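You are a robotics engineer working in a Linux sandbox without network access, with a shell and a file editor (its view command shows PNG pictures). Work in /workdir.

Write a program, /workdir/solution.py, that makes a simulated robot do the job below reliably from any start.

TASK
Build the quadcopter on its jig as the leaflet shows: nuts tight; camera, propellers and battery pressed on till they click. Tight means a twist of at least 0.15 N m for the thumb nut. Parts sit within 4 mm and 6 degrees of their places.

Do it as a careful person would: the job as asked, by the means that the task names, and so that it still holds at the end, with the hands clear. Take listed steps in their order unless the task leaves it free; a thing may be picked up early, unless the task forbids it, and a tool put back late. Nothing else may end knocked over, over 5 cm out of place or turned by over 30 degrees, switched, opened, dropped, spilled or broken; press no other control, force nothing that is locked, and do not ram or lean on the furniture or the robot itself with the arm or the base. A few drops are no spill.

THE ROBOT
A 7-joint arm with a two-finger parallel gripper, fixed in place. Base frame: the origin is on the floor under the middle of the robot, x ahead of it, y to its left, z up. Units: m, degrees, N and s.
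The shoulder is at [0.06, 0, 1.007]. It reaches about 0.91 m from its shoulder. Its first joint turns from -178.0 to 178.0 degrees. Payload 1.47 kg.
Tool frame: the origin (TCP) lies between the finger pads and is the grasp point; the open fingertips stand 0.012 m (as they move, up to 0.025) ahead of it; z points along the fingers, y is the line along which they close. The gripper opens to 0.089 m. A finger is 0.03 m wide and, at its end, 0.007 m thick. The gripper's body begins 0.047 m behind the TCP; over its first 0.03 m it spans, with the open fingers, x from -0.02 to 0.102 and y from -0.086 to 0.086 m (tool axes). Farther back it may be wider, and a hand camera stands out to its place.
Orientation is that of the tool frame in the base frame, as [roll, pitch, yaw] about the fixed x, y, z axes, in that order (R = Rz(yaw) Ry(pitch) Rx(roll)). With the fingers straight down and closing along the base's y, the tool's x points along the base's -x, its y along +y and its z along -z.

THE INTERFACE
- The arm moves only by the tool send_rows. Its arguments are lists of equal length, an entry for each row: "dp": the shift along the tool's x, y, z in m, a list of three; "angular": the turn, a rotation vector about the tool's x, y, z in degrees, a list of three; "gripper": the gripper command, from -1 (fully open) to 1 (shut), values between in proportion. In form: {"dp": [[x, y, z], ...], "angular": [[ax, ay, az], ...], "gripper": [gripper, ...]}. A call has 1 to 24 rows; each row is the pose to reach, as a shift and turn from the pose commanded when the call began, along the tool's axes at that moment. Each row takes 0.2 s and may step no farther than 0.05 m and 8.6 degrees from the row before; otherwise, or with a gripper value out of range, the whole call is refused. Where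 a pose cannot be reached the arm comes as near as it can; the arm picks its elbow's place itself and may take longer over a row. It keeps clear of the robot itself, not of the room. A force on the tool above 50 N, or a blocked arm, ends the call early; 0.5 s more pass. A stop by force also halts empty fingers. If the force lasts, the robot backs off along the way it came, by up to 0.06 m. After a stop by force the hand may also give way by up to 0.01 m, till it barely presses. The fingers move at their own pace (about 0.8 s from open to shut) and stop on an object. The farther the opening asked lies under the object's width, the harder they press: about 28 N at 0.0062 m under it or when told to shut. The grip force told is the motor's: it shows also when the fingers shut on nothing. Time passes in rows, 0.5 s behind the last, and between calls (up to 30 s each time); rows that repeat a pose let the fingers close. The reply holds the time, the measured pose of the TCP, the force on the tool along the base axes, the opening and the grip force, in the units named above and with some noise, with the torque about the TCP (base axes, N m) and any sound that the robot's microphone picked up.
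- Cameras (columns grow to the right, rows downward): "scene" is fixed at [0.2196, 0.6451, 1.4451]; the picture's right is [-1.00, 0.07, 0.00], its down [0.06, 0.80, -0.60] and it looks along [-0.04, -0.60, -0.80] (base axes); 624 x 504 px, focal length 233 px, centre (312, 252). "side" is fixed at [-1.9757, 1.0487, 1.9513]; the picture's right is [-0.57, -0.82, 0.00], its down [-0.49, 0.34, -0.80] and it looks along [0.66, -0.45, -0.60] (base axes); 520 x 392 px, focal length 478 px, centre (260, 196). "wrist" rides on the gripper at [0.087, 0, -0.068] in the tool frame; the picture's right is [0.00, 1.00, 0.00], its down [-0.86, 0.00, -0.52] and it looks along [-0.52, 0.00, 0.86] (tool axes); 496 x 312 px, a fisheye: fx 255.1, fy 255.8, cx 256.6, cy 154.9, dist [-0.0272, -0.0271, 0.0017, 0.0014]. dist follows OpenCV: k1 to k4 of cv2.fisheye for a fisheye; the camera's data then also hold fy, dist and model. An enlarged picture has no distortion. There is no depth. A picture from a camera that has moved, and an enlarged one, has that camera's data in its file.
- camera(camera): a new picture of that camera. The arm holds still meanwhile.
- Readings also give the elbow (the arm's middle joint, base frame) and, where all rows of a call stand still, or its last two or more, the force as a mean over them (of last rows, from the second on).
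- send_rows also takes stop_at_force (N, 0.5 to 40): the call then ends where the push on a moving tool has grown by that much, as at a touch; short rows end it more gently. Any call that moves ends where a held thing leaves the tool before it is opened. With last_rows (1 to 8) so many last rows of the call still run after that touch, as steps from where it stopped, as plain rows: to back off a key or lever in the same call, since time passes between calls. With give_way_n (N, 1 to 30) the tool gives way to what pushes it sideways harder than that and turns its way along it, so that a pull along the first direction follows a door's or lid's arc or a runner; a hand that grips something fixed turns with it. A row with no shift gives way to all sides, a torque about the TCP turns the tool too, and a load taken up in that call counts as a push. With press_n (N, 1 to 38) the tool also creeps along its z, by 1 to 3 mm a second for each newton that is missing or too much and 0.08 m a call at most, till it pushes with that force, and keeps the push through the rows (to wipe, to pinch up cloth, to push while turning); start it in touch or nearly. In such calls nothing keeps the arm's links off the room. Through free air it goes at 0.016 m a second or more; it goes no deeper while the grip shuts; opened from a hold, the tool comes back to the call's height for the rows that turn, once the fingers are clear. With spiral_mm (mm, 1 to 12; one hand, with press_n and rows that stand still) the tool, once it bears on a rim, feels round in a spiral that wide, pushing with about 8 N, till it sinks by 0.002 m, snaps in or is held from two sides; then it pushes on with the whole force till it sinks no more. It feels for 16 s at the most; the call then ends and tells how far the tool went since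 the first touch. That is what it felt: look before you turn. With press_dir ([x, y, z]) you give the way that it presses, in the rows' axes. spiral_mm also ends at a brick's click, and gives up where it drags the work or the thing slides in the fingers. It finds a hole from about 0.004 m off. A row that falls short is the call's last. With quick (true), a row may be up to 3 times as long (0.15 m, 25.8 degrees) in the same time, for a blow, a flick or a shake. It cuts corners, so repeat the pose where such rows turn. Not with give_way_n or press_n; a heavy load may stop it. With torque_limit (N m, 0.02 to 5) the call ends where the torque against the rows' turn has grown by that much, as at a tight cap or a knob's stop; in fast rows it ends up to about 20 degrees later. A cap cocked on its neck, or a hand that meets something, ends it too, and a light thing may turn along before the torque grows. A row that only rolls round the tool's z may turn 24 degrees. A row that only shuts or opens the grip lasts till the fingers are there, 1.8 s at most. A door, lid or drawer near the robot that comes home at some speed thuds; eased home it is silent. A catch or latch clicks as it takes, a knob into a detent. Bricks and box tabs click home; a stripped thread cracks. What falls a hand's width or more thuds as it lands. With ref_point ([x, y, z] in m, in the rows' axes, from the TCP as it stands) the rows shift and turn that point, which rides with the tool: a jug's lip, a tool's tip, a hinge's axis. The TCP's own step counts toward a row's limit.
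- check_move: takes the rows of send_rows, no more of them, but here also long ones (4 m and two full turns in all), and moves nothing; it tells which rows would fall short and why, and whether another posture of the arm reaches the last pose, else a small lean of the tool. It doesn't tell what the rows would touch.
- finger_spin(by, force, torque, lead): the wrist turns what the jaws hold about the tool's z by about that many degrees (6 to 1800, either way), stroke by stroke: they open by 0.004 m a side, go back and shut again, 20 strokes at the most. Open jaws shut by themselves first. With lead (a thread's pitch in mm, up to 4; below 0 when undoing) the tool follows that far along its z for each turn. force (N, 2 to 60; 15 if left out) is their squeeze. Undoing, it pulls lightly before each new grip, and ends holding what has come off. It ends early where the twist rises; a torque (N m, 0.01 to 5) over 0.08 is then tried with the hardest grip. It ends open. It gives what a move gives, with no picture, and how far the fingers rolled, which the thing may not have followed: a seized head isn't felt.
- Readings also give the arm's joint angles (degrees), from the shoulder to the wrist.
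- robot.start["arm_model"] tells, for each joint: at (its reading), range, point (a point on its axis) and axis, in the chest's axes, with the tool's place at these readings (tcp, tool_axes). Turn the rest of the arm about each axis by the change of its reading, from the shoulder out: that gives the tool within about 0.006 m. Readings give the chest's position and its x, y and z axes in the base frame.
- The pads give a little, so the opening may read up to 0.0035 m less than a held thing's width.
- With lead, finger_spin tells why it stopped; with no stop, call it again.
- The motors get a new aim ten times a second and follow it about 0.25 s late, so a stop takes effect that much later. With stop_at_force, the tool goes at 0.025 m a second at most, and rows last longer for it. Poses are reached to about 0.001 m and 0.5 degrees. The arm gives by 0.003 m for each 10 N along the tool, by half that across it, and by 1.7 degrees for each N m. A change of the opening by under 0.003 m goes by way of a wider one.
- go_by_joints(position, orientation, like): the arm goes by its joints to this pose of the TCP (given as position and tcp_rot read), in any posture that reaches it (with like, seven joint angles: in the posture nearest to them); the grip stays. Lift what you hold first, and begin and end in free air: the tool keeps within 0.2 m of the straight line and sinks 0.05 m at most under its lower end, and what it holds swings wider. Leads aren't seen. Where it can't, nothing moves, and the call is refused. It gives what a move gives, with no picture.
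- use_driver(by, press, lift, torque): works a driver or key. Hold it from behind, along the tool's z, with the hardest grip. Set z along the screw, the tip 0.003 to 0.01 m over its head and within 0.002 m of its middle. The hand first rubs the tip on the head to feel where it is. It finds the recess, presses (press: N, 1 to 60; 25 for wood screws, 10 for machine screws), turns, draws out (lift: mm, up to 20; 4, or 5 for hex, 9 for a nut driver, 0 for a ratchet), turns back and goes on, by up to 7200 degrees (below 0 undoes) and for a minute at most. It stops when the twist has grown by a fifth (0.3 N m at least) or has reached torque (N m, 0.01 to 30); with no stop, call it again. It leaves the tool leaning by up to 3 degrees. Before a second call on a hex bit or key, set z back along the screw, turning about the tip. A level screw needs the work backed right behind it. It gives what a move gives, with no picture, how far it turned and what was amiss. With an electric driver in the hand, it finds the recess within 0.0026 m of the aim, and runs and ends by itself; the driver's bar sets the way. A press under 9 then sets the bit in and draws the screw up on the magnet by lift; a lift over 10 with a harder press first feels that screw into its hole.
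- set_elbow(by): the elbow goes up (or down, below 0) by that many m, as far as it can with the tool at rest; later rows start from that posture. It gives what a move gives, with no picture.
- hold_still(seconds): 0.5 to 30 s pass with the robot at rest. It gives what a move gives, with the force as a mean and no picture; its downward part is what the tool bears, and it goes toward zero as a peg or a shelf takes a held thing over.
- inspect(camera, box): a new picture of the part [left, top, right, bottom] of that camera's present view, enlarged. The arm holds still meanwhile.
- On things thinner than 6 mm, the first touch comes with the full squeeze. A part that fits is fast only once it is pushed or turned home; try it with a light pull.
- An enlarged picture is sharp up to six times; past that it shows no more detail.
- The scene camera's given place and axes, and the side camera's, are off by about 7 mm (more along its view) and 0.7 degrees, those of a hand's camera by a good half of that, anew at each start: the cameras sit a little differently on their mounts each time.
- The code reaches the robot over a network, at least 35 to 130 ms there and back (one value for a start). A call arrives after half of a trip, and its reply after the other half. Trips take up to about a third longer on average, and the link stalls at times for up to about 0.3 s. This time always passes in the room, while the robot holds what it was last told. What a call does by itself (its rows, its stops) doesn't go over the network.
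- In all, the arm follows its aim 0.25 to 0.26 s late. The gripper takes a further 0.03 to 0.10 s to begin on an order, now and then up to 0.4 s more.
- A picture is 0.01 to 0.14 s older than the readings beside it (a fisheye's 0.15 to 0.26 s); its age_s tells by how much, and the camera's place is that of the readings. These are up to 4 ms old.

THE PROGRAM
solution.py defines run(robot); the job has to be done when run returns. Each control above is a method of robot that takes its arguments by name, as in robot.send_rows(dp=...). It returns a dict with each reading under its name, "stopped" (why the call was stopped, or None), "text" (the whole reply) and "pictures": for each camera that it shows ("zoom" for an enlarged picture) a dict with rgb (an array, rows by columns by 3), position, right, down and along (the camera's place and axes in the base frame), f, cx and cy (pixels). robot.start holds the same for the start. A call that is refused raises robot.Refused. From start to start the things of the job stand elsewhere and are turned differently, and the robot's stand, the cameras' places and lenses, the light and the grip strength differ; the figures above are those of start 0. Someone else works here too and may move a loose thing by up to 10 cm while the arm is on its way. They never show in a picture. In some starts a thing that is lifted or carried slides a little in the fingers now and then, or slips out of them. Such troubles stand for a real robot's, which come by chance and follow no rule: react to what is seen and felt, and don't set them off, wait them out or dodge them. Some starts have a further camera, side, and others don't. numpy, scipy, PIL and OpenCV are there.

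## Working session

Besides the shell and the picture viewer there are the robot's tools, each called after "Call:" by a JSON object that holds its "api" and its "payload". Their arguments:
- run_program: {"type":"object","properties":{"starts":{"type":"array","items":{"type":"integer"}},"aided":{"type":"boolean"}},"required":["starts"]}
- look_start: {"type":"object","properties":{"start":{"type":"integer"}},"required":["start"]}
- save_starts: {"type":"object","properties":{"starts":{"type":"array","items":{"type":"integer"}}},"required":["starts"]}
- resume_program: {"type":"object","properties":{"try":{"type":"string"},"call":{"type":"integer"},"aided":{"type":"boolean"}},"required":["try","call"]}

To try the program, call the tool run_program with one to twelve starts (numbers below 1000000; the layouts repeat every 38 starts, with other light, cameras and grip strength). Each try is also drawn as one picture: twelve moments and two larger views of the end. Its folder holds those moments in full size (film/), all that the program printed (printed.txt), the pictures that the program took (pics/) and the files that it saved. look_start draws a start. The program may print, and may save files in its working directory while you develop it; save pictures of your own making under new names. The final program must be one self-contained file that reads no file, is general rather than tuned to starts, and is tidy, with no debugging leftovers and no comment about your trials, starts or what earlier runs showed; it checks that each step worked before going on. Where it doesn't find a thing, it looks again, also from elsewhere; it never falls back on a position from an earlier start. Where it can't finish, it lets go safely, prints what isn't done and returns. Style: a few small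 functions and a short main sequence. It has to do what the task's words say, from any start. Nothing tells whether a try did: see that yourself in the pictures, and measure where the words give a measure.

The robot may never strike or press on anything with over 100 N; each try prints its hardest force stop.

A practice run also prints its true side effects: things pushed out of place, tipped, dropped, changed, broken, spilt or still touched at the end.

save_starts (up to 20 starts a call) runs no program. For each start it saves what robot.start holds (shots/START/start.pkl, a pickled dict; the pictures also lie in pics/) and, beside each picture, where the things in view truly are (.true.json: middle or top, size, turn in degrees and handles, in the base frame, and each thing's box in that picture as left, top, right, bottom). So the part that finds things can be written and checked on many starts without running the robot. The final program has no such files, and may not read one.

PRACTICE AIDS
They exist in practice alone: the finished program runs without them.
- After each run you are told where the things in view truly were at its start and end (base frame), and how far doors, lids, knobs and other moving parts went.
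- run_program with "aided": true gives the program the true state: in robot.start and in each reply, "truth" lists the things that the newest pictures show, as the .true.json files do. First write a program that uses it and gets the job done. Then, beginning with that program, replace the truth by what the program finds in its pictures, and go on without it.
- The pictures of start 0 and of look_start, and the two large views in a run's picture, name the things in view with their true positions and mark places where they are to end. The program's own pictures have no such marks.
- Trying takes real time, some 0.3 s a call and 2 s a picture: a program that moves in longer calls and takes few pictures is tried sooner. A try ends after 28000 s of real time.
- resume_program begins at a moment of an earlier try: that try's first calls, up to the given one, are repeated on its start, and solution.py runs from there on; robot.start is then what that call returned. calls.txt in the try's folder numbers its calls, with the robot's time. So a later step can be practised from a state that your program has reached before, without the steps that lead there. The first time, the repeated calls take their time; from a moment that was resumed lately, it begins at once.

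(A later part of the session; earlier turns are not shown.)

Call:
{"api": "run_program", "payload": {"starts": [28,29,30,31,32,33,34,35,36,37]}}

```text
start 28: the program ran to its end; ended at 837 s after 451 calls; force stops 0; side effects: none; picture: runs/028_start28/film.png
truly, at the start (base frame, m): bottom plate middle [0.685, 0.322, 0.778], turned 90.0 degrees; red motor arm middle [0.236, 0.665, 0.766], turned 81.0 degrees; yellow motor arm middle [0.355, 0.585, 0.764], turned 52.0 degrees; yellow motor arm middle [0.132, 0.64, 0.763], turned -49.0 degrees; red motor arm middle [0.332, 0.75, 0.755], turned 171.0 degrees; spacer sleeve middle [0.503, 0.146, 0.758], turned -49.0 degrees; spacer sleeve middle [0.512, 0.372, 0.76], turned -72.0 degrees; clamp plate middle [0.776, 0.139, 0.754], turned 129.0 degrees; speed controller board middle [0.534, 0.236, 0.756], turned -45.0 degrees; flight controller board middle [0.581, 0.18, 0.756], turned -45.0 degrees; top plate middle [0.738, 0.202, 0.759], turned -45.0 degrees; red propeller middle [0.481, 0.567, 0.745], turned -106.0 degrees; yellow propeller middle [0.293, 0.343, 0.744], turned 78.0 degrees; yellow propeller middle [0.144, 0.451, 0.744], turned -50.0 degrees; red propeller middle [0.248, 0.732, 0.75], turned -22.0 degrees; thumb nut middle [0.403, 0.296, 0.746], turned -156.0 degrees
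truly, at the end (base frame, m): bottom plate middle [0.456, 0.392, 0.782], turned -45.0 degrees; red motor arm middle [0.526, 0.396, 0.776], turned -5.0 degrees; yellow motor arm middle [0.467, 0.337, 0.776], turned -85.0 degrees; yellow motor arm middle [0.46, 0.462, 0.776], turned 95.0 degrees; red motor arm middle [0.401, 0.403, 0.776], turned 174.0 degrees; spacer sleeve middle [0.503, 0.146, 0.758], turned -49.0 degrees; spacer sleeve middle [0.433, 0.23, 0.752], turned -61.0 degrees; clamp plate middle [0.527, 0.101, 0.762], turned 87.0 degrees; speed controller board middle [0.534, 0.236, 0.756], turned -45.0 degrees; flight controller board middle [0.581, 0.18, 0.756], turned -45.0 degrees; top plate middle [0.738, 0.202, 0.759], turned -45.0 degrees; red propeller middle [0.291, 0.577, 0.75], turned 30.0 degrees; yellow propeller middle [0.293, 0.343, 0.744], turned 78.0 degrees; yellow propeller middle [0.144, 0.451, 0.744], turned -50.0 degrees; red propeller middle [0.248, 0.731, 0.75], turned -22.0 degrees; thumb nut middle [0.403, 0.296, 0.746], turned -156.0 degrees
the red motor arm has moved
the arm did not get to its goal: out of reach
the red motor arm does not go into its seat
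there is no place to put the clamp plate down
there is no place to put the clamp plate down
there is no place to put the clamp plate down
there is no place to put the clamp plate down
there is no place to put the clamp plate down
there is no place to put the clamp plate down
there is no place to put the clamp plate down
there is no place to put the clamp plate down
there is no place to put the clamp plate down
there is no place to put the clamp plate down
there is no place to put the clamp plate down
there is no place to put the clamp plate down
there is no place to put the clamp plate down
there is no place to put the clamp plate down
there is no place to put the clamp plate down
there is no place to put the clamp plate down
there is no place to put the clamp plate down
there is no place to put the clamp plate down
there is no place to put the clamp plate down
there is no place to put the clamp plate down
there is no place to put the clamp plate down
there is no place to put the clamp plate down
there is no place to put the clamp plate down
there is no place to put the clamp plate down
there is no place to put the clamp plate down
there is no place to put the clamp plate down
there is no place to put the clamp plate down
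there is no place to put the clamp plate down
there is no place to put the clamp plate down
there is no place to put the clamp plate down
not done: clamp plate, speed controller, flight controller, camera, sleeve, sleeve, top plate, thumb nut, thumb nut, yellow propeller, red propeller, red propeller, yellow propeller, battery, tightening the nuts

start 29: the program ran to its end; ended at 2665 s after 1565 calls; force stops 0; side effects: none; picture: runs/028_start29/film.png
truly, at the start (base frame, m): bottom plate middle [0.546, 0.394, 0.777], turned 124.0 degrees; red motor arm middle [0.084, 0.571, 0.761], turned -130.0 degrees; yellow motor arm middle [0.336, 0.613, 0.761], turned -17.0 degrees; yellow motor arm middle [0.188, 0.713, 0.766], turned -167.0 degrees; red motor arm middle [0.509, 0.541, 0.755], turned 113.0 degrees; spacer sleeve middle [0.301, 0.323, 0.752], turned 160.0 degrees; spacer sleeve middle [0.37, 0.333, 0.752], turned 90.0 degrees; clamp plate middle [0.623, 0.289, 0.766], turned -45.0 degrees; speed controller board middle [0.476, 0.265, 0.756], turned -45.0 degrees; flight controller board middle [0.523, 0.21, 0.756], turned -45.0 degrees; top plate middle [0.68, 0.233, 0.759], turned -45.0 degrees; red propeller middle [0.441, 0.644, 0.744], turned -43.0 degrees; yellow propeller middle [0.181, 0.671, 0.752], turned -42.0 degrees; yellow propeller middle [0.309, 0.465, 0.748], turned -128.0 degrees; red propeller middle [0.145, 0.51, 0.75], turned 70.0 degrees; thumb nut middle [0.725, 0.366, 0.746], turned -102.0 degrees
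truly, at the end (base frame, m): bottom plate middle [0.42, 0.427, 0.783], turned -45.0 degrees; red motor arm middle [0.49, 0.432, 0.776], turned -4.0 degrees; yellow motor arm middle [0.424, 0.497, 0.776], turned 95.0 degrees; yellow motor arm middle [0.431, 0.372, 0.776], turned -85.0 degrees; red motor arm middle [0.366, 0.437, 0.776], turned 176.0 degrees; spacer sleeve middle [0.397, 0.403, 0.781], turned 76.0 degrees; clamp plate middle [0.428, 0.435, 0.778], turned -45.0 degrees; speed controller board middle [0.433, 0.439, 0.774], turned -45.0 degrees; flight controller board middle [0.428, 0.435, 0.782], turned -45.0 degrees; top plate middle [0.428, 0.434, 0.798], turned -45.0 degrees; red propeller middle [0.492, 0.25, 0.75], turned -99.0 degrees; yellow propeller middle [0.42, 0.535, 0.788], turned -85.0 degrees; yellow propeller middle [0.256, 0.562, 0.75], turned -28.0 degrees; red propeller middle [0.528, 0.429, 0.788], turned -3.0 degrees; thumb nut middle [0.459, 0.466, 0.803], turned 139.0 degrees; thumb nut middle [0.397, 0.403, 0.803], turned 120.0 degrees
the yellow propeller slipped out of the fingers
the red propeller slipped out of the fingers
the red propeller slipped out of the fingers
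the red propeller has moved
there is no free way for the arm
the fingers met something at the red propeller
the fingers met something at the red propeller
the fingers met something at the red propeller
the fingers met something at the red propeller
the fingers met something at the red propeller
the fingers met something at the red propeller
the fingers met something at the red propeller
the fingers met something at the red propeller
the fingers met something at the red propeller
the fingers met something at the red propeller
the fingers met something at the red propeller
the fingers met something at the red propeller
the fingers met something at the red propeller
the fingers met something at the red propeller
the fingers met something at the red propeller
the fingers met something at the red propeller
not done: red propeller, yellow propeller, battery

start 30: the program ran to its end; ended at 1586 s after 869 calls; force stops 0; side effects: none; picture: runs/028_start30/film.png
truly, at the start (base frame, m): bottom plate middle [0.386, 0.421, 0.774], turned 28.0 degrees; red motor arm middle [0.109, 0.443, 0.765], turned -126.0 degrees; yellow motor arm middle [0.526, 0.21, 0.763], turned 147.0 degrees; yellow motor arm middle [0.193, 0.529, 0.761], turned -19.0 degrees; red motor arm middle [0.278, 0.266, 0.76], turned 38.0 degrees; spacer sleeve middle [0.559, -0.12, 0.752], turned -152.0 degrees; clamp plate middle [0.665, 0.231, 0.757], turned -148.0 degrees; speed controller board middle [0.534, 0.094, 0.756], turned -45.0 degrees; flight controller board middle [0.581, 0.039, 0.756], turned -45.0 degrees; top plate middle [0.738, 0.061, 0.759], turned -45.0 degrees; red propeller middle [0.164, 0.341, 0.75], turned 59.0 degrees; yellow propeller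 middle [0.215, 0.493, 0.75], turned 11.0 degrees; yellow propeller middle [0.354, 0.451, 0.751], turned -42.0 degrees; red propeller middle [0.395, 0.644, 0.744], turned -165.0 degrees; thumb nut middle [0.619, 0.189, 0.752], turned 30.0 degrees; thumb nut middle [0.658, -0.113, 0.746], turned -20.0 degrees
truly, at the end (base frame, m): bottom plate middle [0.455, 0.251, 0.783], turned -45.0 degrees; red motor arm middle [0.401, 0.261, 0.776], turned 176.0 degrees; yellow motor arm middle [0.459, 0.321, 0.776], turned 96.0 degrees; yellow motor arm middle [0.467, 0.196, 0.776], turned -85.0 degrees; red motor arm middle [0.526, 0.256, 0.776], turned -4.0 degrees; clamp plate middle [0.463, 0.258, 0.778], turned -45.0 degrees; top plate middle [0.463, 0.258, 0.798], turned -45.0 degrees; red propeller middle [0.564, 0.253, 0.788], turned 176.0 degrees; yellow propeller middle [0.456, 0.359, 0.788], turned -85.0 degrees; yellow propeller middle [0.47, 0.158, 0.788], turned 95.0 degrees; red propeller middle [0.363, 0.263, 0.788], turned 177.0 degrees; thumb nut middle [0.494, 0.29, 0.803], turned -179.0 degrees; thumb nut middle [0.432, 0.227, 0.803], turned 48.0 degrees; nose camera middle [0.412, 0.207, 0.772], turned -45.0 degrees; flight battery middle [0.463, 0.258, 0.808], turned -45.0 degrees; quadcopter leaflet middle [0.682, 0.471, 0.873], turned -39.0 degrees
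the thumb nut has moved
there is no free way for the arm

start 31: the program ran to its end; ended at 1222 s after 717 calls; force stops 0; side effects: none; picture: runs/028_start31/film.png
truly, at the start (base frame, m): bottom plate middle [0.656, 0.358, 0.777], turned 133.0 degrees; red motor arm middle [0.129, 0.557, 0.76], turned -147.0 degrees; yellow motor arm middle [0.39, 0.288, 0.758], turned 5.0 degrees; yellow motor arm middle [0.353, 0.703, 0.761], turned -54.0 degrees; red motor arm middle [0.356, 0.581, 0.761], turned 47.0 degrees; spacer sleeve middle [0.701, 0.134, 0.758], turned 160.0 degrees; spacer sleeve middle [0.802, 0.33, 0.758], turned -1.0 degrees; clamp plate middle [0.899, 0.212, 0.754], turned 149.0 degrees; speed controller board middle [0.607, 0.251, 0.756], turned -43.0 degrees; flight controller board middle [0.655, 0.197, 0.756], turned -43.0 degrees; top plate middle [0.812, 0.223, 0.759], turned -43.0 degrees; red propeller middle [0.384, 0.327, 0.747], turned -109.0 degrees; yellow propeller middle [0.229, 0.613, 0.75], turned -173.0 degrees; yellow propeller middle [0.534, 0.596, 0.744], turned -43.0 degrees; red propeller middle [0.384, 0.469, 0.75], turned -52.0 degrees; thumb nut middle [0.48, 0.261, 0.746], turned 31.0 degrees
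truly, at the end (base frame, m): bottom plate middle [0.526, 0.392, 0.782], turned -45.0 degrees; red motor arm middle [0.472, 0.403, 0.776], turned 175.0 degrees; yellow motor arm middle [0.538, 0.337, 0.776], turned -85.0 degrees; yellow motor arm middle [0.531, 0.462, 0.776], turned 95.0 degrees; red motor arm middle [0.596, 0.396, 0.776], turned -5.0 degrees; spacer sleeve middle [0.694, 0.14, 0.758], turned 163.0 degrees; spacer sleeve middle [0.785, 0.34, 0.758], turned 2.0 degrees; clamp plate middle [0.88, 0.217, 0.751], turned 144.0 degrees; speed controller board middle [0.351, 0.553, 0.75], turned -59.0 degrees; flight controller board middle [0.644, 0.2, 0.756], turned -40.0 degrees; top plate middle [0.8, 0.234, 0.759], turned -41.0 degrees; red propeller middle [0.383, 0.329, 0.744], turned -108.0 degrees; yellow propeller middle [0.228, 0.616, 0.75], turned -174.0 degrees; yellow propeller middle [0.534, 0.596, 0.744], turned -43.0 degrees; red propeller middle [0.419, 0.503, 0.75], turned 30.0 degrees; thumb nut middle [0.48, 0.261, 0.746], turned 31.0 degrees
the fingers met something at the clamp plate
the fingers met something at the clamp plate
the clamp plate was not caught
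the clamp plate was not caught
the speed controller slipped out of the fingers
the fingers cannot get at the clamp plate
the fingers cannot get at the clamp plate
the fingers cannot get at the clamp plate
the fingers cannot get at the clamp plate
the fingers cannot get at the clamp plate
the fingers cannot get at the clamp plate
the fingers cannot get at the clamp plate
the fingers cannot get at the clamp plate
the fingers cannot get at the clamp plate
the fingers cannot get at the clamp plate
the fingers cannot get at the clamp plate
the fingers cannot get at the clamp plate
the fingers cannot get at the clamp plate
the fingers cannot get at the clamp plate
the fingers cannot get at the clamp plate
the fingers cannot get at the clamp plate
not done: clamp plate, speed controller, flight controller, camera, sleeve, sleeve, top plate, thumb nut, thumb nut, yellow propeller, red propeller, red propeller, yellow propeller, battery, tightening the nuts

start 32: the program ran to its end; ended at 1600 s after 953 calls; force stops 0; side effects: none; picture: runs/028_start32/film.png
truly, at the start (base frame, m): bottom plate middle [0.692, 0.249, 0.779], turned -45.0 degrees; red motor arm middle [0.454, 0.154, 0.755], turned 163.0 degrees; yellow motor arm middle [0.391, 0.673, 0.755], turned -37.0 degrees; yellow motor arm middle [0.322, 0.275, 0.762], turned -70.0 degrees; red motor arm middle [0.478, 0.539, 0.761], turned 73.0 degrees; spacer sleeve middle [0.698, 0.345, 0.752], turned 62.0 degrees; spacer sleeve middle [0.594, -0.019, 0.752], turned -65.0 degrees; clamp plate middle [0.752, 0.188, 0.766], turned -45.0 degrees; speed controller board middle [0.605, 0.165, 0.756], turned -45.0 degrees; flight controller board middle [0.651, 0.11, 0.756], turned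 -45.0 degrees; top plate middle [0.809, 0.132, 0.759], turned -45.0 degrees; red propeller middle [0.209, 0.567, 0.746], turned 144.0 degrees; yellow propeller middle [0.304, 0.288, 0.745], turned -60.0 degrees; yellow propeller middle [0.317, 0.593, 0.75], turned -179.0 degrees; red propeller middle [0.45, 0.322, 0.752], turned 51.0 degrees; thumb nut middle [0.542, 0.186, 0.748], turned 78.0 degrees
truly, at the end (base frame, m): bottom plate middle [0.526, 0.322, 0.783], turned -45.0 degrees; red motor arm middle [0.472, 0.332, 0.776], turned 176.0 degrees; yellow motor arm middle [0.53, 0.392, 0.776], turned 96.0 degrees; yellow motor arm middle [0.537, 0.267, 0.776], turned -86.0 degrees; red motor arm middle [0.596, 0.327, 0.776], turned -4.0 degrees; clamp plate middle [0.534, 0.329, 0.778], turned 135.0 degrees; flight controller board middle [0.534, 0.329, 0.782], turned -45.0 degrees; top plate middle [0.534, 0.329, 0.798], turned 135.0 degrees; red propeller middle [0.635, 0.324, 0.788], turned -4.0 degrees; yellow propeller middle [0.54, 0.229, 0.788], turned -86.0 degrees; yellow propeller middle [0.526, 0.43, 0.788], turned 96.0 degrees; red propeller middle [0.434, 0.334, 0.788], turned -3.0 degrees; thumb nut middle [0.565, 0.36, 0.803], turned -82.0 degrees; thumb nut middle [0.503, 0.298, 0.803], turned -128.0 degrees; nose camera middle [0.483, 0.278, 0.772], turned -46.0 degrees; flight battery middle [0.534, 0.329, 0.808], turned -46.0 degrees
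the sleeve is not in its seat
there is no free way for the arm

start 33: the program ran to its end; ended at 1693 s after 959 calls; force stops 0; side effects: none; picture: runs/028_start33/film.png
truly, at the start (base frame, m): bottom plate middle [0.701, 0.063, 0.779], turned 125.0 degrees; red motor arm middle [0.263, 0.594, 0.761], turned -42.0 degrees; yellow motor arm middle [0.425, 0.319, 0.755], turned -137.0 degrees; yellow motor arm middle [0.292, 0.369, 0.767], turned 159.0 degrees; red motor arm middle [0.405, 0.443, 0.763], turned 57.0 degrees; spacer sleeve middle [0.356, 0.16, 0.752], turned 121.0 degrees; spacer sleeve middle [0.721, -0.152, 0.752], turned -57.0 degrees; clamp plate middle [0.614, -0.11, 0.765], turned -139.0 degrees; speed controller board middle [0.568, 0.067, 0.756], turned -52.0 degrees; flight controller board middle [0.607, 0.006, 0.756], turned -52.0 degrees; top plate middle [0.766, 0.008, 0.759], turned -52.0 degrees; red propeller middle [0.526, 0.408, 0.744], turned -41.0 degrees; yellow propeller middle [0.467, 0.303, 0.752], turned -98.0 degrees; yellow propeller middle [0.336, 0.597, 0.744], turned -41.0 degrees; red propeller middle [0.325, 0.351, 0.751], turned -63.0 degrees; thumb nut middle [0.528, 0.203, 0.754], turned 64.0 degrees
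truly, at the end (base frame, m): bottom plate middle [0.491, 0.215, 0.783], turned -45.0 degrees; red motor arm middle [0.561, 0.22, 0.776], turned -5.0 degrees; yellow motor arm middle [0.494, 0.286, 0.776], turned 96.0 degrees; yellow motor arm middle [0.502, 0.161, 0.776], turned -85.0 degrees; red motor arm middle [0.436, 0.226, 0.776], turned 176.0 degrees; clamp plate middle [0.499, 0.223, 0.778], turned 135.0 degrees; speed controller board middle [0.503, 0.227, 0.774], turned -45.0 degrees; flight controller board middle [0.499, 0.223, 0.782], turned -45.0 degrees; top plate middle [0.499, 0.223, 0.798], turned -45.0 degrees; red propeller middle [0.599, 0.216, 0.788], turned 175.0 degrees; yellow propeller middle [0.491, 0.324, 0.788], turned 94.0 degrees; yellow propeller middle [0.505, 0.123, 0.788], turned -85.0 degrees; red propeller middle [0.398, 0.229, 0.788], turned -4.0 degrees; thumb nut middle [0.53, 0.254, 0.803], turned 53.0 degrees; thumb nut middle [0.468, 0.192, 0.803], turned -158.0 degrees; nose camera middle [0.447, 0.172, 0.772], turned -45.0 degrees
the red motor arm slipped out of the fingers
the camera slipped out of the fingers
the arm did not get to its goal: out of reach

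start 34: the program ran to its end; ended at 1328 s after 805 calls; force stops 0; side effects: none; picture: runs/028_start34/film.png
truly, at the start (base frame, m): bottom plate middle [0.67, 0.234, 0.779], turned -48.0 degrees; red motor arm middle [0.227, 0.339, 0.762], turned 160.0 degrees; yellow motor arm middle [0.567, 0.434, 0.755], turned 150.0 degrees; yellow motor arm middle [0.436, 0.359, 0.763], turned -25.0 degrees; red motor arm middle [0.465, 0.666, 0.755], turned 39.0 degrees; spacer sleeve middle [0.346, 0.236, 0.752], turned 99.0 degrees; spacer sleeve middle [0.631, 0.341, 0.752], turned -125.0 degrees; clamp plate middle [0.746, 0.193, 0.766], turned 125.0 degrees; speed controller board middle [0.579, 0.155, 0.756], turned -48.0 degrees; flight controller board middle [0.622, 0.097, 0.756], turned -48.0 degrees; top plate middle [0.78, 0.11, 0.759], turned -48.0 degrees; red propeller middle [0.516, 0.529, 0.744], turned -35.0 degrees; yellow propeller middle [0.225, 0.557, 0.75], turned -16.0 degrees; yellow propeller middle [0.379, 0.692, 0.744], turned 70.0 degrees; red propeller middle [0.385, 0.494, 0.75], turned -95.0 degrees; thumb nut middle [0.672, -0.116, 0.746], turned -73.0 degrees
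truly, at the end (base frame, m): bottom plate middle [0.491, 0.285, 0.783], turned -45.0 degrees; red motor arm middle [0.437, 0.296, 0.776], turned 176.0 degrees; yellow motor arm middle [0.502, 0.231, 0.776], turned -85.0 degrees; yellow motor arm middle [0.495, 0.355, 0.776], turned 95.0 degrees; red motor arm middle [0.561, 0.29, 0.776], turned -4.0 degrees; clamp plate middle [0.499, 0.293, 0.778], turned 135.0 degrees; flight controller board middle [0.499, 0.293, 0.782], turned -45.0 degrees; top plate middle [0.499, 0.293, 0.798], turned -45.0 degrees; red propeller middle [0.398, 0.298, 0.788], turned 176.0 degrees; yellow propeller middle [0.506, 0.193, 0.788], turned -86.0 degrees; yellow propeller middle [0.491, 0.394, 0.788], turned 95.0 degrees; red propeller middle [0.599, 0.287, 0.788], turned -4.0 degrees; thumb nut middle [0.53, 0.324, 0.803], turned -8.0 degrees; thumb nut middle [0.468, 0.262, 0.803], turned 69.0 degrees; nose camera middle [0.448, 0.242, 0.772], turned -45.0 degrees; flight battery middle [0.499, 0.293, 0.808], turned -45.0 degrees

start 35: the program ran to its end; ended at 1543 s after 887 calls; force stops 0; side effects: none; picture: runs/028_start35/film.png
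truly, at the start (base frame, m): bottom plate middle [0.648, 0.211, 0.779], turned 101.0 degrees; red motor arm middle [0.223, 0.482, 0.761], turned 3.0 degrees; yellow motor arm middle [0.319, 0.377, 0.761], turned -21.0 degrees; yellow motor arm middle [0.138, 0.368, 0.771], turned -149.0 degrees; red motor arm middle [0.263, 0.632, 0.756], turned -24.0 degrees; spacer sleeve middle [0.676, 0.064, 0.758], turned -51.0 degrees; spacer sleeve middle [0.489, 0.118, 0.746], turned -140.0 degrees; clamp plate middle [0.345, 0.184, 0.756], turned 12.0 degrees; speed controller board middle [0.534, 0.094, 0.756], turned -45.0 degrees; flight controller board middle [0.581, 0.039, 0.756], turned -45.0 degrees; top plate middle [0.738, 0.061, 0.759], turned -45.0 degrees; red propeller middle [0.409, 0.301, 0.752], turned -161.0 degrees; yellow propeller middle [0.474, 0.478, 0.744], turned 122.0 degrees; yellow propeller middle [0.583, 0.338, 0.744], turned -103.0 degrees; red propeller middle [0.207, 0.6, 0.746], turned 58.0 degrees; thumb nut middle [0.873, 0.145, 0.746], turned -7.0 degrees
truly, at the end (base frame, m): bottom plate middle [0.456, 0.251, 0.783], turned -45.0 degrees; red motor arm middle [0.526, 0.256, 0.776], turned -4.0 degrees; yellow motor arm middle [0.46, 0.321, 0.776], turned 95.0 degrees; yellow motor arm middle [0.466, 0.196, 0.776], turned -86.0 degrees; red motor arm middle [0.401, 0.261, 0.776], turned 176.0 degrees; clamp plate middle [0.463, 0.258, 0.778], turned 135.0 degrees; speed controller board middle [0.468, 0.263, 0.774], turned -45.0 degrees; flight controller board middle [0.463, 0.258, 0.782], turned -45.0 degrees; top plate middle [0.464, 0.258, 0.798], turned -45.0 degrees; red propeller middle [0.564, 0.253, 0.788], turned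 -4.0 degrees; yellow propeller middle [0.469, 0.158, 0.788], turned 93.0 degrees; yellow propeller middle [0.456, 0.359, 0.788], turned -85.0 degrees; red propeller middle [0.363, 0.264, 0.788], turned -3.0 degrees; thumb nut middle [0.494, 0.29, 0.803], turned -14.0 degrees; thumb nut middle [0.432, 0.227, 0.803], turned 58.0 degrees; nose camera middle [0.412, 0.207, 0.772], turned -45.0 degrees

start 36: the program ran to its end; ended at 7544 s after 5016 calls; force stops 0; side effects: none; picture: runs/028_start36/film.png
truly, at the start (base frame, m): bottom plate middle [0.596, -0.264, 0.771], turned -166.0 degrees; red motor arm middle [0.288, -0.147, 0.755], turned 87.0 degrees; yellow motor arm middle [0.259, 0.02, 0.761], turned -38.0 degrees; yellow motor arm middle [0.592, 0.144, 0.755], turned -139.0 degrees; red motor arm middle [0.597, -0.129, 0.76], turned 170.0 degrees; spacer sleeve middle [0.503, -0.211, 0.76], turned -149.0 degrees; spacer sleeve middle [0.247, -0.089, 0.752], turned 15.0 degrees; clamp plate middle [0.5, -0.311, 0.764], turned 13.0 degrees; speed controller board middle [0.397, -0.296, 0.756], turned -88.0 degrees; flight controller board middle [0.393, -0.368, 0.756], turned -88.0 degrees; top plate middle [0.524, -0.459, 0.759], turned -88.0 degrees; red propeller middle [0.316, -0.09, 0.744], turned -43.0 degrees; yellow propeller middle [0.307, 0.296, 0.744], turned -127.0 degrees; yellow propeller middle [0.495, -0.055, 0.752], turned 77.0 degrees; red propeller middle [0.61, 0.029, 0.744], turned 65.0 degrees; thumb nut middle [0.431, -0.193, 0.754], turned -37.0 degrees
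truly, at the end (base frame, m): bottom plate middle [0.449, -0.145, 0.782], turned -90.0 degrees; red motor arm middle [0.418, -0.098, 0.776], turned 130.0 degrees; yellow motor arm middle [0.259, 0.02, 0.761], turned -38.0 degrees; yellow motor arm middle [0.502, -0.098, 0.776], turned 50.0 degrees; red motor arm middle [0.501, -0.191, 0.776], turned -50.0 degrees; spacer sleeve middle [0.441, -0.328, 0.758], turned 47.0 degrees; spacer sleeve middle [0.247, -0.089, 0.752], turned 15.0 degrees; clamp plate middle [0.5, -0.311, 0.764], turned 13.0 degrees; speed controller board middle [0.397, -0.296, 0.756], turned -88.0 degrees; flight controller board middle [0.393, -0.368, 0.756], turned -88.0 degrees; top plate middle [0.524, -0.459, 0.759], turned -88.0 degrees; red propeller middle [0.316, -0.09, 0.744], turned -43.0 degrees; yellow propeller middle [0.307, 0.296, 0.744], turned -127.0 degrees; yellow propeller middle [0.495, -0.055, 0.752], turned 77.0 degrees; red propeller middle [0.61, 0.029, 0.744], turned 65.0 degrees; thumb nut middle [0.253, -0.402, 0.746], turned -165.0 degrees
the fingers met something at the yellow propeller
the fingers met something at the yellow propeller
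the fingers met something at the yellow propeller
no yellow motor arm was found
no yellow motor arm was found
no yellow motor arm was found
no yellow motor arm was found
no yellow motor arm was found
no yellow motor arm was found
no yellow motor arm was found
no yellow motor arm was found
no yellow motor arm was found
no yellow motor arm was found
no yellow motor arm was found
no yellow motor arm was found
no yellow motor arm was found
no yellow motor arm was found
no yellow motor arm was found
no yellow motor arm was found
no yellow motor arm was found
no yellow motor arm was found
no yellow motor arm was found
no yellow motor arm was found
no yellow motor arm was found
no yellow motor arm was found
no yellow motor arm was found
no yellow motor arm was found
no yellow motor arm was found
no yellow motor arm was found
no yellow motor arm was found
no yellow motor arm was found
no yellow motor arm was found
no yellow motor arm was found
not done: yellow motor arm, clamp plate, speed controller, flight controller, camera, sleeve, sleeve, top plate, thumb nut, thumb nut, yellow propeller, red propeller, red propeller, yellow propeller, battery, tightening the nuts

start 37: the program ran to its end; ended at 1497 s after 881 calls; force stops 0; side effects: none; picture: runs/028_start37/film.png
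truly, at the start (base frame, m): bottom plate middle [0.335, 0.236, 0.772], turned 13.0 degrees; red motor arm middle [0.139, 0.665, 0.759], turned -84.0 degrees; yellow motor arm middle [0.389, 0.533, 0.761], turned -143.0 degrees; yellow motor arm middle [0.304, 0.731, 0.755], turned -81.0 degrees; red motor arm middle [0.172, 0.341, 0.755], turned 112.0 degrees; spacer sleeve middle [0.421, 0.311, 0.76], turned 62.0 degrees; spacer sleeve middle [0.474, 0.032, 0.752], turned -33.0 degrees; clamp plate middle [0.593, 0.27, 0.761], turned 41.0 degrees; speed controller board middle [0.499, 0.2, 0.756], turned -45.0 degrees; flight controller board middle [0.545, 0.145, 0.756], turned -45.0 degrees; top plate middle [0.703, 0.167, 0.759], turned -45.0 degrees; red propeller middle [0.318, 0.246, 0.745], turned 18.0 degrees; yellow propeller middle [0.227, 0.624, 0.75], turned -114.0 degrees; yellow propeller middle [0.337, 0.491, 0.75], turned -7.0 degrees; red propeller middle [0.059, 0.472, 0.744], turned 151.0 degrees; thumb nut middle [0.586, 0.38, 0.746], turned 38.0 degrees
truly, at the end (base frame, m): bottom plate middle [0.421, 0.356, 0.783], turned -45.0 degrees; red motor arm middle [0.366, 0.367, 0.776], turned 176.0 degrees; yellow motor arm middle [0.431, 0.302, 0.776], turned -86.0 degrees; yellow motor arm middle [0.425, 0.426, 0.776], turned 95.0 degrees; red motor arm middle [0.49, 0.361, 0.776], turned -4.0 degrees; clamp plate middle [0.428, 0.364, 0.778], turned 135.0 degrees; top plate middle [0.428, 0.364, 0.798], turned 135.0 degrees; red propeller middle [0.328, 0.369, 0.788], turned -3.0 degrees; yellow propeller middle [0.421, 0.464, 0.788], turned 95.0 degrees; yellow propeller middle [0.434, 0.264, 0.788], turned -86.0 degrees; red propeller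 middle [0.529, 0.359, 0.788], turned 177.0 degrees; thumb nut middle [0.459, 0.395, 0.803], turned 57.0 degrees; thumb nut middle [0.397, 0.333, 0.803], turned 151.0 degrees; nose camera middle [0.377, 0.313, 0.772], turned -44.0 degrees; flight battery middle [0.428, 0.364, 0.808], turned 135.0 degrees; frame parts board middle [0.596, 0.168, 0.747], turned -45.0 degrees
```

```bash
cd /workdir; ls runs/028_start28 | head; ls runs/028_start28/pics | wc -l; cat tmp/patches.py; cat tmp/dev.py; cat build.py
```

```text
calls.txt
film
film.png
pics
printed.txt
solution.py
262
PATCHES=[("        if found < max(0.45, rival","        self.check = T, found, rival\n        if found < max(0.45, rival"),
("thing.T = self.right_way_up(thing, best.T, views)","thing.T, thing.fit = self.right_way_up(thing, best.T, views), fit"),
("thing.T = self.right_way_up(thing, thing.T, self.views_of(thing, views))","thing.T, thing.fit = self.right_way_up(thing, thing.T, self.views_of(thing, views)), fit"),
("        seen = np.linalg.norm(view.project(shape.skin, slid)","        self.fits = (T, found), (slid, best)\n        seen = np.linalg.norm(view.project(shape.skin, slid)")]
def patched(s):
    for a,b in PATCHES: s=s.replace(a,b)
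    return s
# ---- development logging
import sys,pickle,time,base64,zlib,traceback,resource,builtins
np.set_printoptions(precision=2,suppress=True,linewidth=200)
KINDS={k.name:k for k in [JIG,*CARDS,*SEARCH_ORDER]}
class D: stept=0; patience=750; calls=0; t=0; pics=0; log=None; job=None; truth=None; sheet=[]; n=0; limit=16; t0=time.time(); views=[]
def log(*a): builtins.print('%4d %6.1f'%(D.calls,D.t),*a,file=D.log,flush=True)
def print(*a):
    if a and isinstance(a[0],ValueError): log(traceback.format_exc())
    log('!!',*a); builtins.print(D.calls,*a); D.n+=1
    if D.n>D.limit: raise KeyboardInterrupt
class Spy:
    def __init__(s,r): s.r=r; s.start=r.start; s.Refused=r.Refused
    def __getattr__(s,name):
        def f(**k):
            try: r=getattr(s.r,name)(**k)
            except Exception as e: log('REFUSED',name,e); raise
            D.calls+=1; D.t=r.get('time_s',D.t); o={a:b for a,b in k.items() if a not in('dp','angular','gripper','press_dir')}
            if D.stept and D.t-D.stept>D.patience: log('TOO LONG'); raise KeyboardInterrupt
            if r.get('truth'): D.truth=r['truth']
            if name in('inspect','camera'): D.pics+=1; return r
            extra=[l for l in r['text'].splitlines() if not re.match(r'(time_s|position|tcp_rot|ft_force|moment|opening|grip_force|joint angles|elbow|chest|joints allow|mean force)',l)]
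            log('  .',name[:9],len(k.get('dp',())),o if name!='go_by_joints' else '','z%.1f'%(r['position'][2]*1000),'j'+','.join('%.0f'%a for a in r['joint angles']),'F',r['ft_force'],'M',r['moment'],'o%.1f'%(r['opening']*1000),'g%.0f'%r['grip_force'],'STOP '+r['stopped'].replace('the force on the tool changed by as much as was asked','touch').replace("; the commanded pose now lies on the row's line, as far along as the tool got",'').replace('stopped in ','')[:110] if r['stopped'] else '',' | '.join(e for e in extra if not e.startswith('stopped in'))[:300])
            return r
        return f
def ps(T): return '%s %s'%(T[:3,3].round(2),turn_of(T).round(1))
def over(v,items,label):
    im=(255*(v.rgb/255.)**.7).astype(np.uint8)
    for sh,T in items:
        k,out,ci,co=sh.outline(carry(inv(T),v.eye))
        for u in v.project(sh.points[k],T)[::2]:
            if abs(u).max()<5000: cv2.circle(im,(int(u[0]*16),int(u[1]*16)),10,(0,255,0),-1,cv2.LINE_AA,4)
    cv2.putText(im,'%d %s'%(v.index,label),(4,16),0,.55,(255,0,255),2); cv2.imwrite('v%03d.jpg'%v.index,im[...,::-1],[1,88])
def safe(f,*a):
    try: return f and f(*a)
    except Exception: log('DEVBUG',traceback.format_exc()[-300:])
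def wrapm(cls,name,after=None,before=None):
    f=getattr(cls,name)
    def g(s,*a,**k):
        b=safe(before,s,*a); r=f(s,*a,**k); safe(after,s,r,b,*a)
        return r
    setattr(cls,name,g)
def things_of(sc): return [(t.kind.name,t.T.copy(),t.loose,t.parked) for t in sc.things]
def _pic(s,r,b,*a): D.last=r
wrapm(Arm,'picture',_pic)
def _snap(s,v,b,*a,**k):
    v.index=D.pics; D.view=v; p=dict(D.last); p['rgb']=cv2.imencode('.png',p['rgb'])[1]
    h=D.job.hands
    pickle.dump(dict(picture=p,gains=v.gains,T=v.T,mount=s.arm.mount,tool=s.arm.T,opening=s.arm.opening,things=things_of(s.scene) if s.scene else [],held=(h.thing.kind.name,h.held) if h.thing else None,call=D.calls),open('p%03d.pkl'%v.index,'wb'))
wrapm(Eyes,'snap',_snap)
def tru(t):
    tr=D.truth['things'] if isinstance(D.truth,dict) else D.truth
    if not tr: return ''
    x=min(tr,key=lambda x:np.linalg.norm(np.array(x['centre'])*1000-t.middle)); d=np.array(x['centre'])*1000-t.middle
    return 'TRUE d%s t%s y%.0f'%(d.round(1),x.get('tilt'),(x['yaw']-bearing(t.T[:3,0])+45)%90-45) if np.linalg.norm(d)<20 else ''
def desc(t): return '%s fit%.2f at%s t%.0f %s'%(t.kind.name,getattr(t,'fit',0),carry(inv(D.job.scene.jig.T),t.middle).round(),tilt_of(t.T),tru(t))
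def _upd(s,r,b,views,*a,**k):
    for v in views: over(v,[(t.shape,t.T) for t in s.things if t.kind not in CARDS and v.shows(t.skin).any()],'update')
    now=set(s.things)
    for t in now-set(b): log('   + found',desc(t))
    for t in set(b)-now: log('   - lost',desc(t))
wrapm(Scene,'update',_upd,lambda s,*a,**k:list(s.things))
wrapm(Eyes,'find',lambda s,r,b,*a:log('find',desc(r[0]),[v.index for v in r[1]]))
wrapm(Eyes,'calibrate',lambda s,r,b,*a:(log('calibrated',ps(inv(HAND_CAMERA)@s.arm.mount),ps(s.scene.jig.T)),[over(v,[(JIG.shape,s.scene.jig.T)],'cal') for v in r]))
wrapm(Scene,'confirm',lambda s,r,b,t,vs,v:(log('confirm',r,v.index,ps(inv(b)@t.T)),over(v,[(t.shape,t.T)],'confirm')),lambda s,t,*a:t.T.copy())
def gs(g):
    h,l=heading_and_lean(g.G); pl=(pose(turn=(0,0,-h))@pose(l))[:3,3]
    return 'w%.0f m%.2f drop%.1f pitch%.0f roll%.0f tip%s'%(g.faces.width,g.merit,g.drop,pl[1],pl[0],carry(g.G,(0,0,tip_reach(g.faces.width))).round(1))
wrapm(Hands,'pick',None,lambda s,t,g,*a:log('pick',t.kind.name,gs(g),'to',carry(inv(s.scene.jig.T),g.goal[:3,3]).round()))
def heldinfo(s,b):
    P=s.grip.frame[:3,3]; o=''
    for T,f in s.fits: H=inv(s.arm.T)@T; o+=' | %.2f d%s r%s'%(f,(carry(H,P)-carry(b,P)).round(1),turn_of(H@inv(b)).round(1))
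    return o+' '+tru(Thing(s.thing.kind,s.part))
wrapm(Hands,'measure_held',lambda s,r,b,*a:(log('held',D.view.index,'%.2f'%r,heldinfo(s,b)),over(D.view,[(s.thing.shape,s.arm.T@s.held)],'held')),lambda s,*a:s.held.copy())
wrapm(Hands,'insert',lambda s,r,b,goal,*a:log('inserted',ps(inv(goal)@s.arm.T@s.held)))
wrapm(Hands,'feel_to',lambda s,r,b,*a:log('   left %.1f'%r))
def save(job,name):
    sc=job.scene
    pickle.dump(dict(call=D.calls,things=things_of(sc),gains=job.eyes.gains,mount=job.arm.mount,frame=sc.backdrop.frame,
      heights=sc.backdrop.heights.astype(np.int16),clear=sc.clear.heights.astype(np.int16),grip=job.arm.grip),open(name,'wb'))
D.seen=set()
def _do(s):
    n=min(set(range(len(STEPS)))-set(s.built))
    if n not in D.seen: D.seen.add(n); D.stept=D.t; log('==== STEP',n,STEPS[n].kind.name,'real %.0f cpu %.0f mem %.0f'%(time.time()-D.t0,time.process_time(),resource.getrusage(0).ru_maxrss/1e3)); save(s,'state%02d.pkl'%n)
def _done(s,r,b):
    if not r: return
    n,t=list(s.built.items())[-1]; step=STEPS[n]; log('BUILT',t.kind.name,min((ps(inv(s.seat(step)@W)@t.T) for W in sorted(t.kind.twins,key=lambda W:np.abs(s.seat(step)@W-t.T).sum())[:1])),tru(t))
wrapm(Job,'advance',_done,_do)
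wrapm(Job,'check_frame',lambda s,r,b:log('frame',sorted(s.built)))
wrapm(Hands,'turn_nut',lambda s,r,b,by,*a:log('turned %.0f of %.0f'%(r,by),a,'M %.2f'%s.arm.twist))
wrapm(Hands,'tighten',lambda s,r,b,*a:log('TIGHT',r),lambda s,*a:setattr(D,'stept',D.t))
wrapm(Hands,'shove',None,lambda s,t,a,w:log('SHOVE',desc(t),w,heading_and_lean(a)))
wrapm(Hands,'rub',lambda s,r,b,*a:log('rub',a,(s.arm.T-b)[:3,3].round(1)),lambda s,*a:s.arm.T)
wrapm(Hands,'lower',lambda s,r,b,goal,step:log('lowered',r,'%.1f'%s.height_over(goal)))
wrapm(Arm,'unfold',lambda s,r,b,*a:log('UNFOLD',b,s.reply['joint angles']),lambda s,*a:s.reply['joint angles'])
def _final(s):
    if not s.scene or s.hands.thing or len(s.built)<14: return
    try:
        for k in (12,13):
            t=s.built[k]; vs=s.eyes.two_looks(t.middle,40); log('final nut',ps(inv(s.seat(STEPS[k]))@shifted(s.seat(STEPS[k]),(refine(t.shape,t.T,vs,FREE,s.scene.around(t))[0]-s.seat(STEPS[k]))[:3,3])),tru(t))
        for v in s.eyes.two_looks(carry(s.scene.jig.T,(0,0,30)),135): over(v,[],'end'); log('end picture',v.index)
    except Trouble as e: log(e)
wrapm(Job,'withdraw',None,_final)
wrapm(Eyes,'survey',lambda s,r,b:(log('==== CLEAR',[desc(t) for t in s.scene.in_the_way()],'missing',[k.name for k in SEARCH_ORDER if s.scene.missing(k)]),save(D.job,'stateC.pkl')))
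wrapm(Scene,'seated',lambda s,r,b,t,v,*a:(log('check',t.kind.name,r,'%.2f %.2f'%s.check[1:],ps(inv(b)@s.check[0]),D.view.index,tru(t)),[over(w,[(t.shape,s.check[0])],'seat') for w in v]),lambda s,t,*a:t.T.copy())
wrapm(Hands,'set_down',lambda s,r,b,*a:log('parked',desc(s.scene.things[-1])))
def _init(s,r,b,*a): D.job=s
wrapm(Job,'__init__',_init)
_run=run
def run(robot):
    D.log=open('out.txt','w'); robot=Spy(robot); D.truth=robot.start.get('truth')
    try: _run(robot)
    except (Exception,KeyboardInterrupt): log(traceback.format_exc()); builtins.print(traceback.format_exc()[-120:])
    log('END real %.0f cpu %.0f'%(time.time()-D.t0,time.process_time()))
"""build.py [final | dev [STATE.pkl] [extra.py]]"""
import sys,glob,base64,zlib
src=''.join(open(f).read() for f in sorted(glob.glob('/workdir/src/*.py')))
if sys.argv[1:2]!=['final']:
    sys.path.insert(0,'/workdir/tmp'); from patches import *; assert all(src.count(a)==1 for a,b in PATCHES); src=patched(src)
    state=[a for a in sys.argv[1:] if a.endswith('.pkl')]
    src+='\nSTATE=%r\n'%(base64.b64encode(zlib.compress(open(state[0],'rb').read())) if state else None)+open('/workdir/tmp/dev.py').read()
    for a in sys.argv[1:]:
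        if a.endswith('.py'): src+='\n'+open(a).read()
if sys.argv[1:2]!=['final']: src="import os\nos.environ['OPENBLAS_NUM_THREADS']=os.environ['OMP_NUM_THREADS']='1'\n"+src+'\ncv2.setNumThreads(1)\n'
compile(src,'solution.py','exec'); open('/workdir/solution.py','w').write(src); print(len(src.splitlines()),'lines')
```

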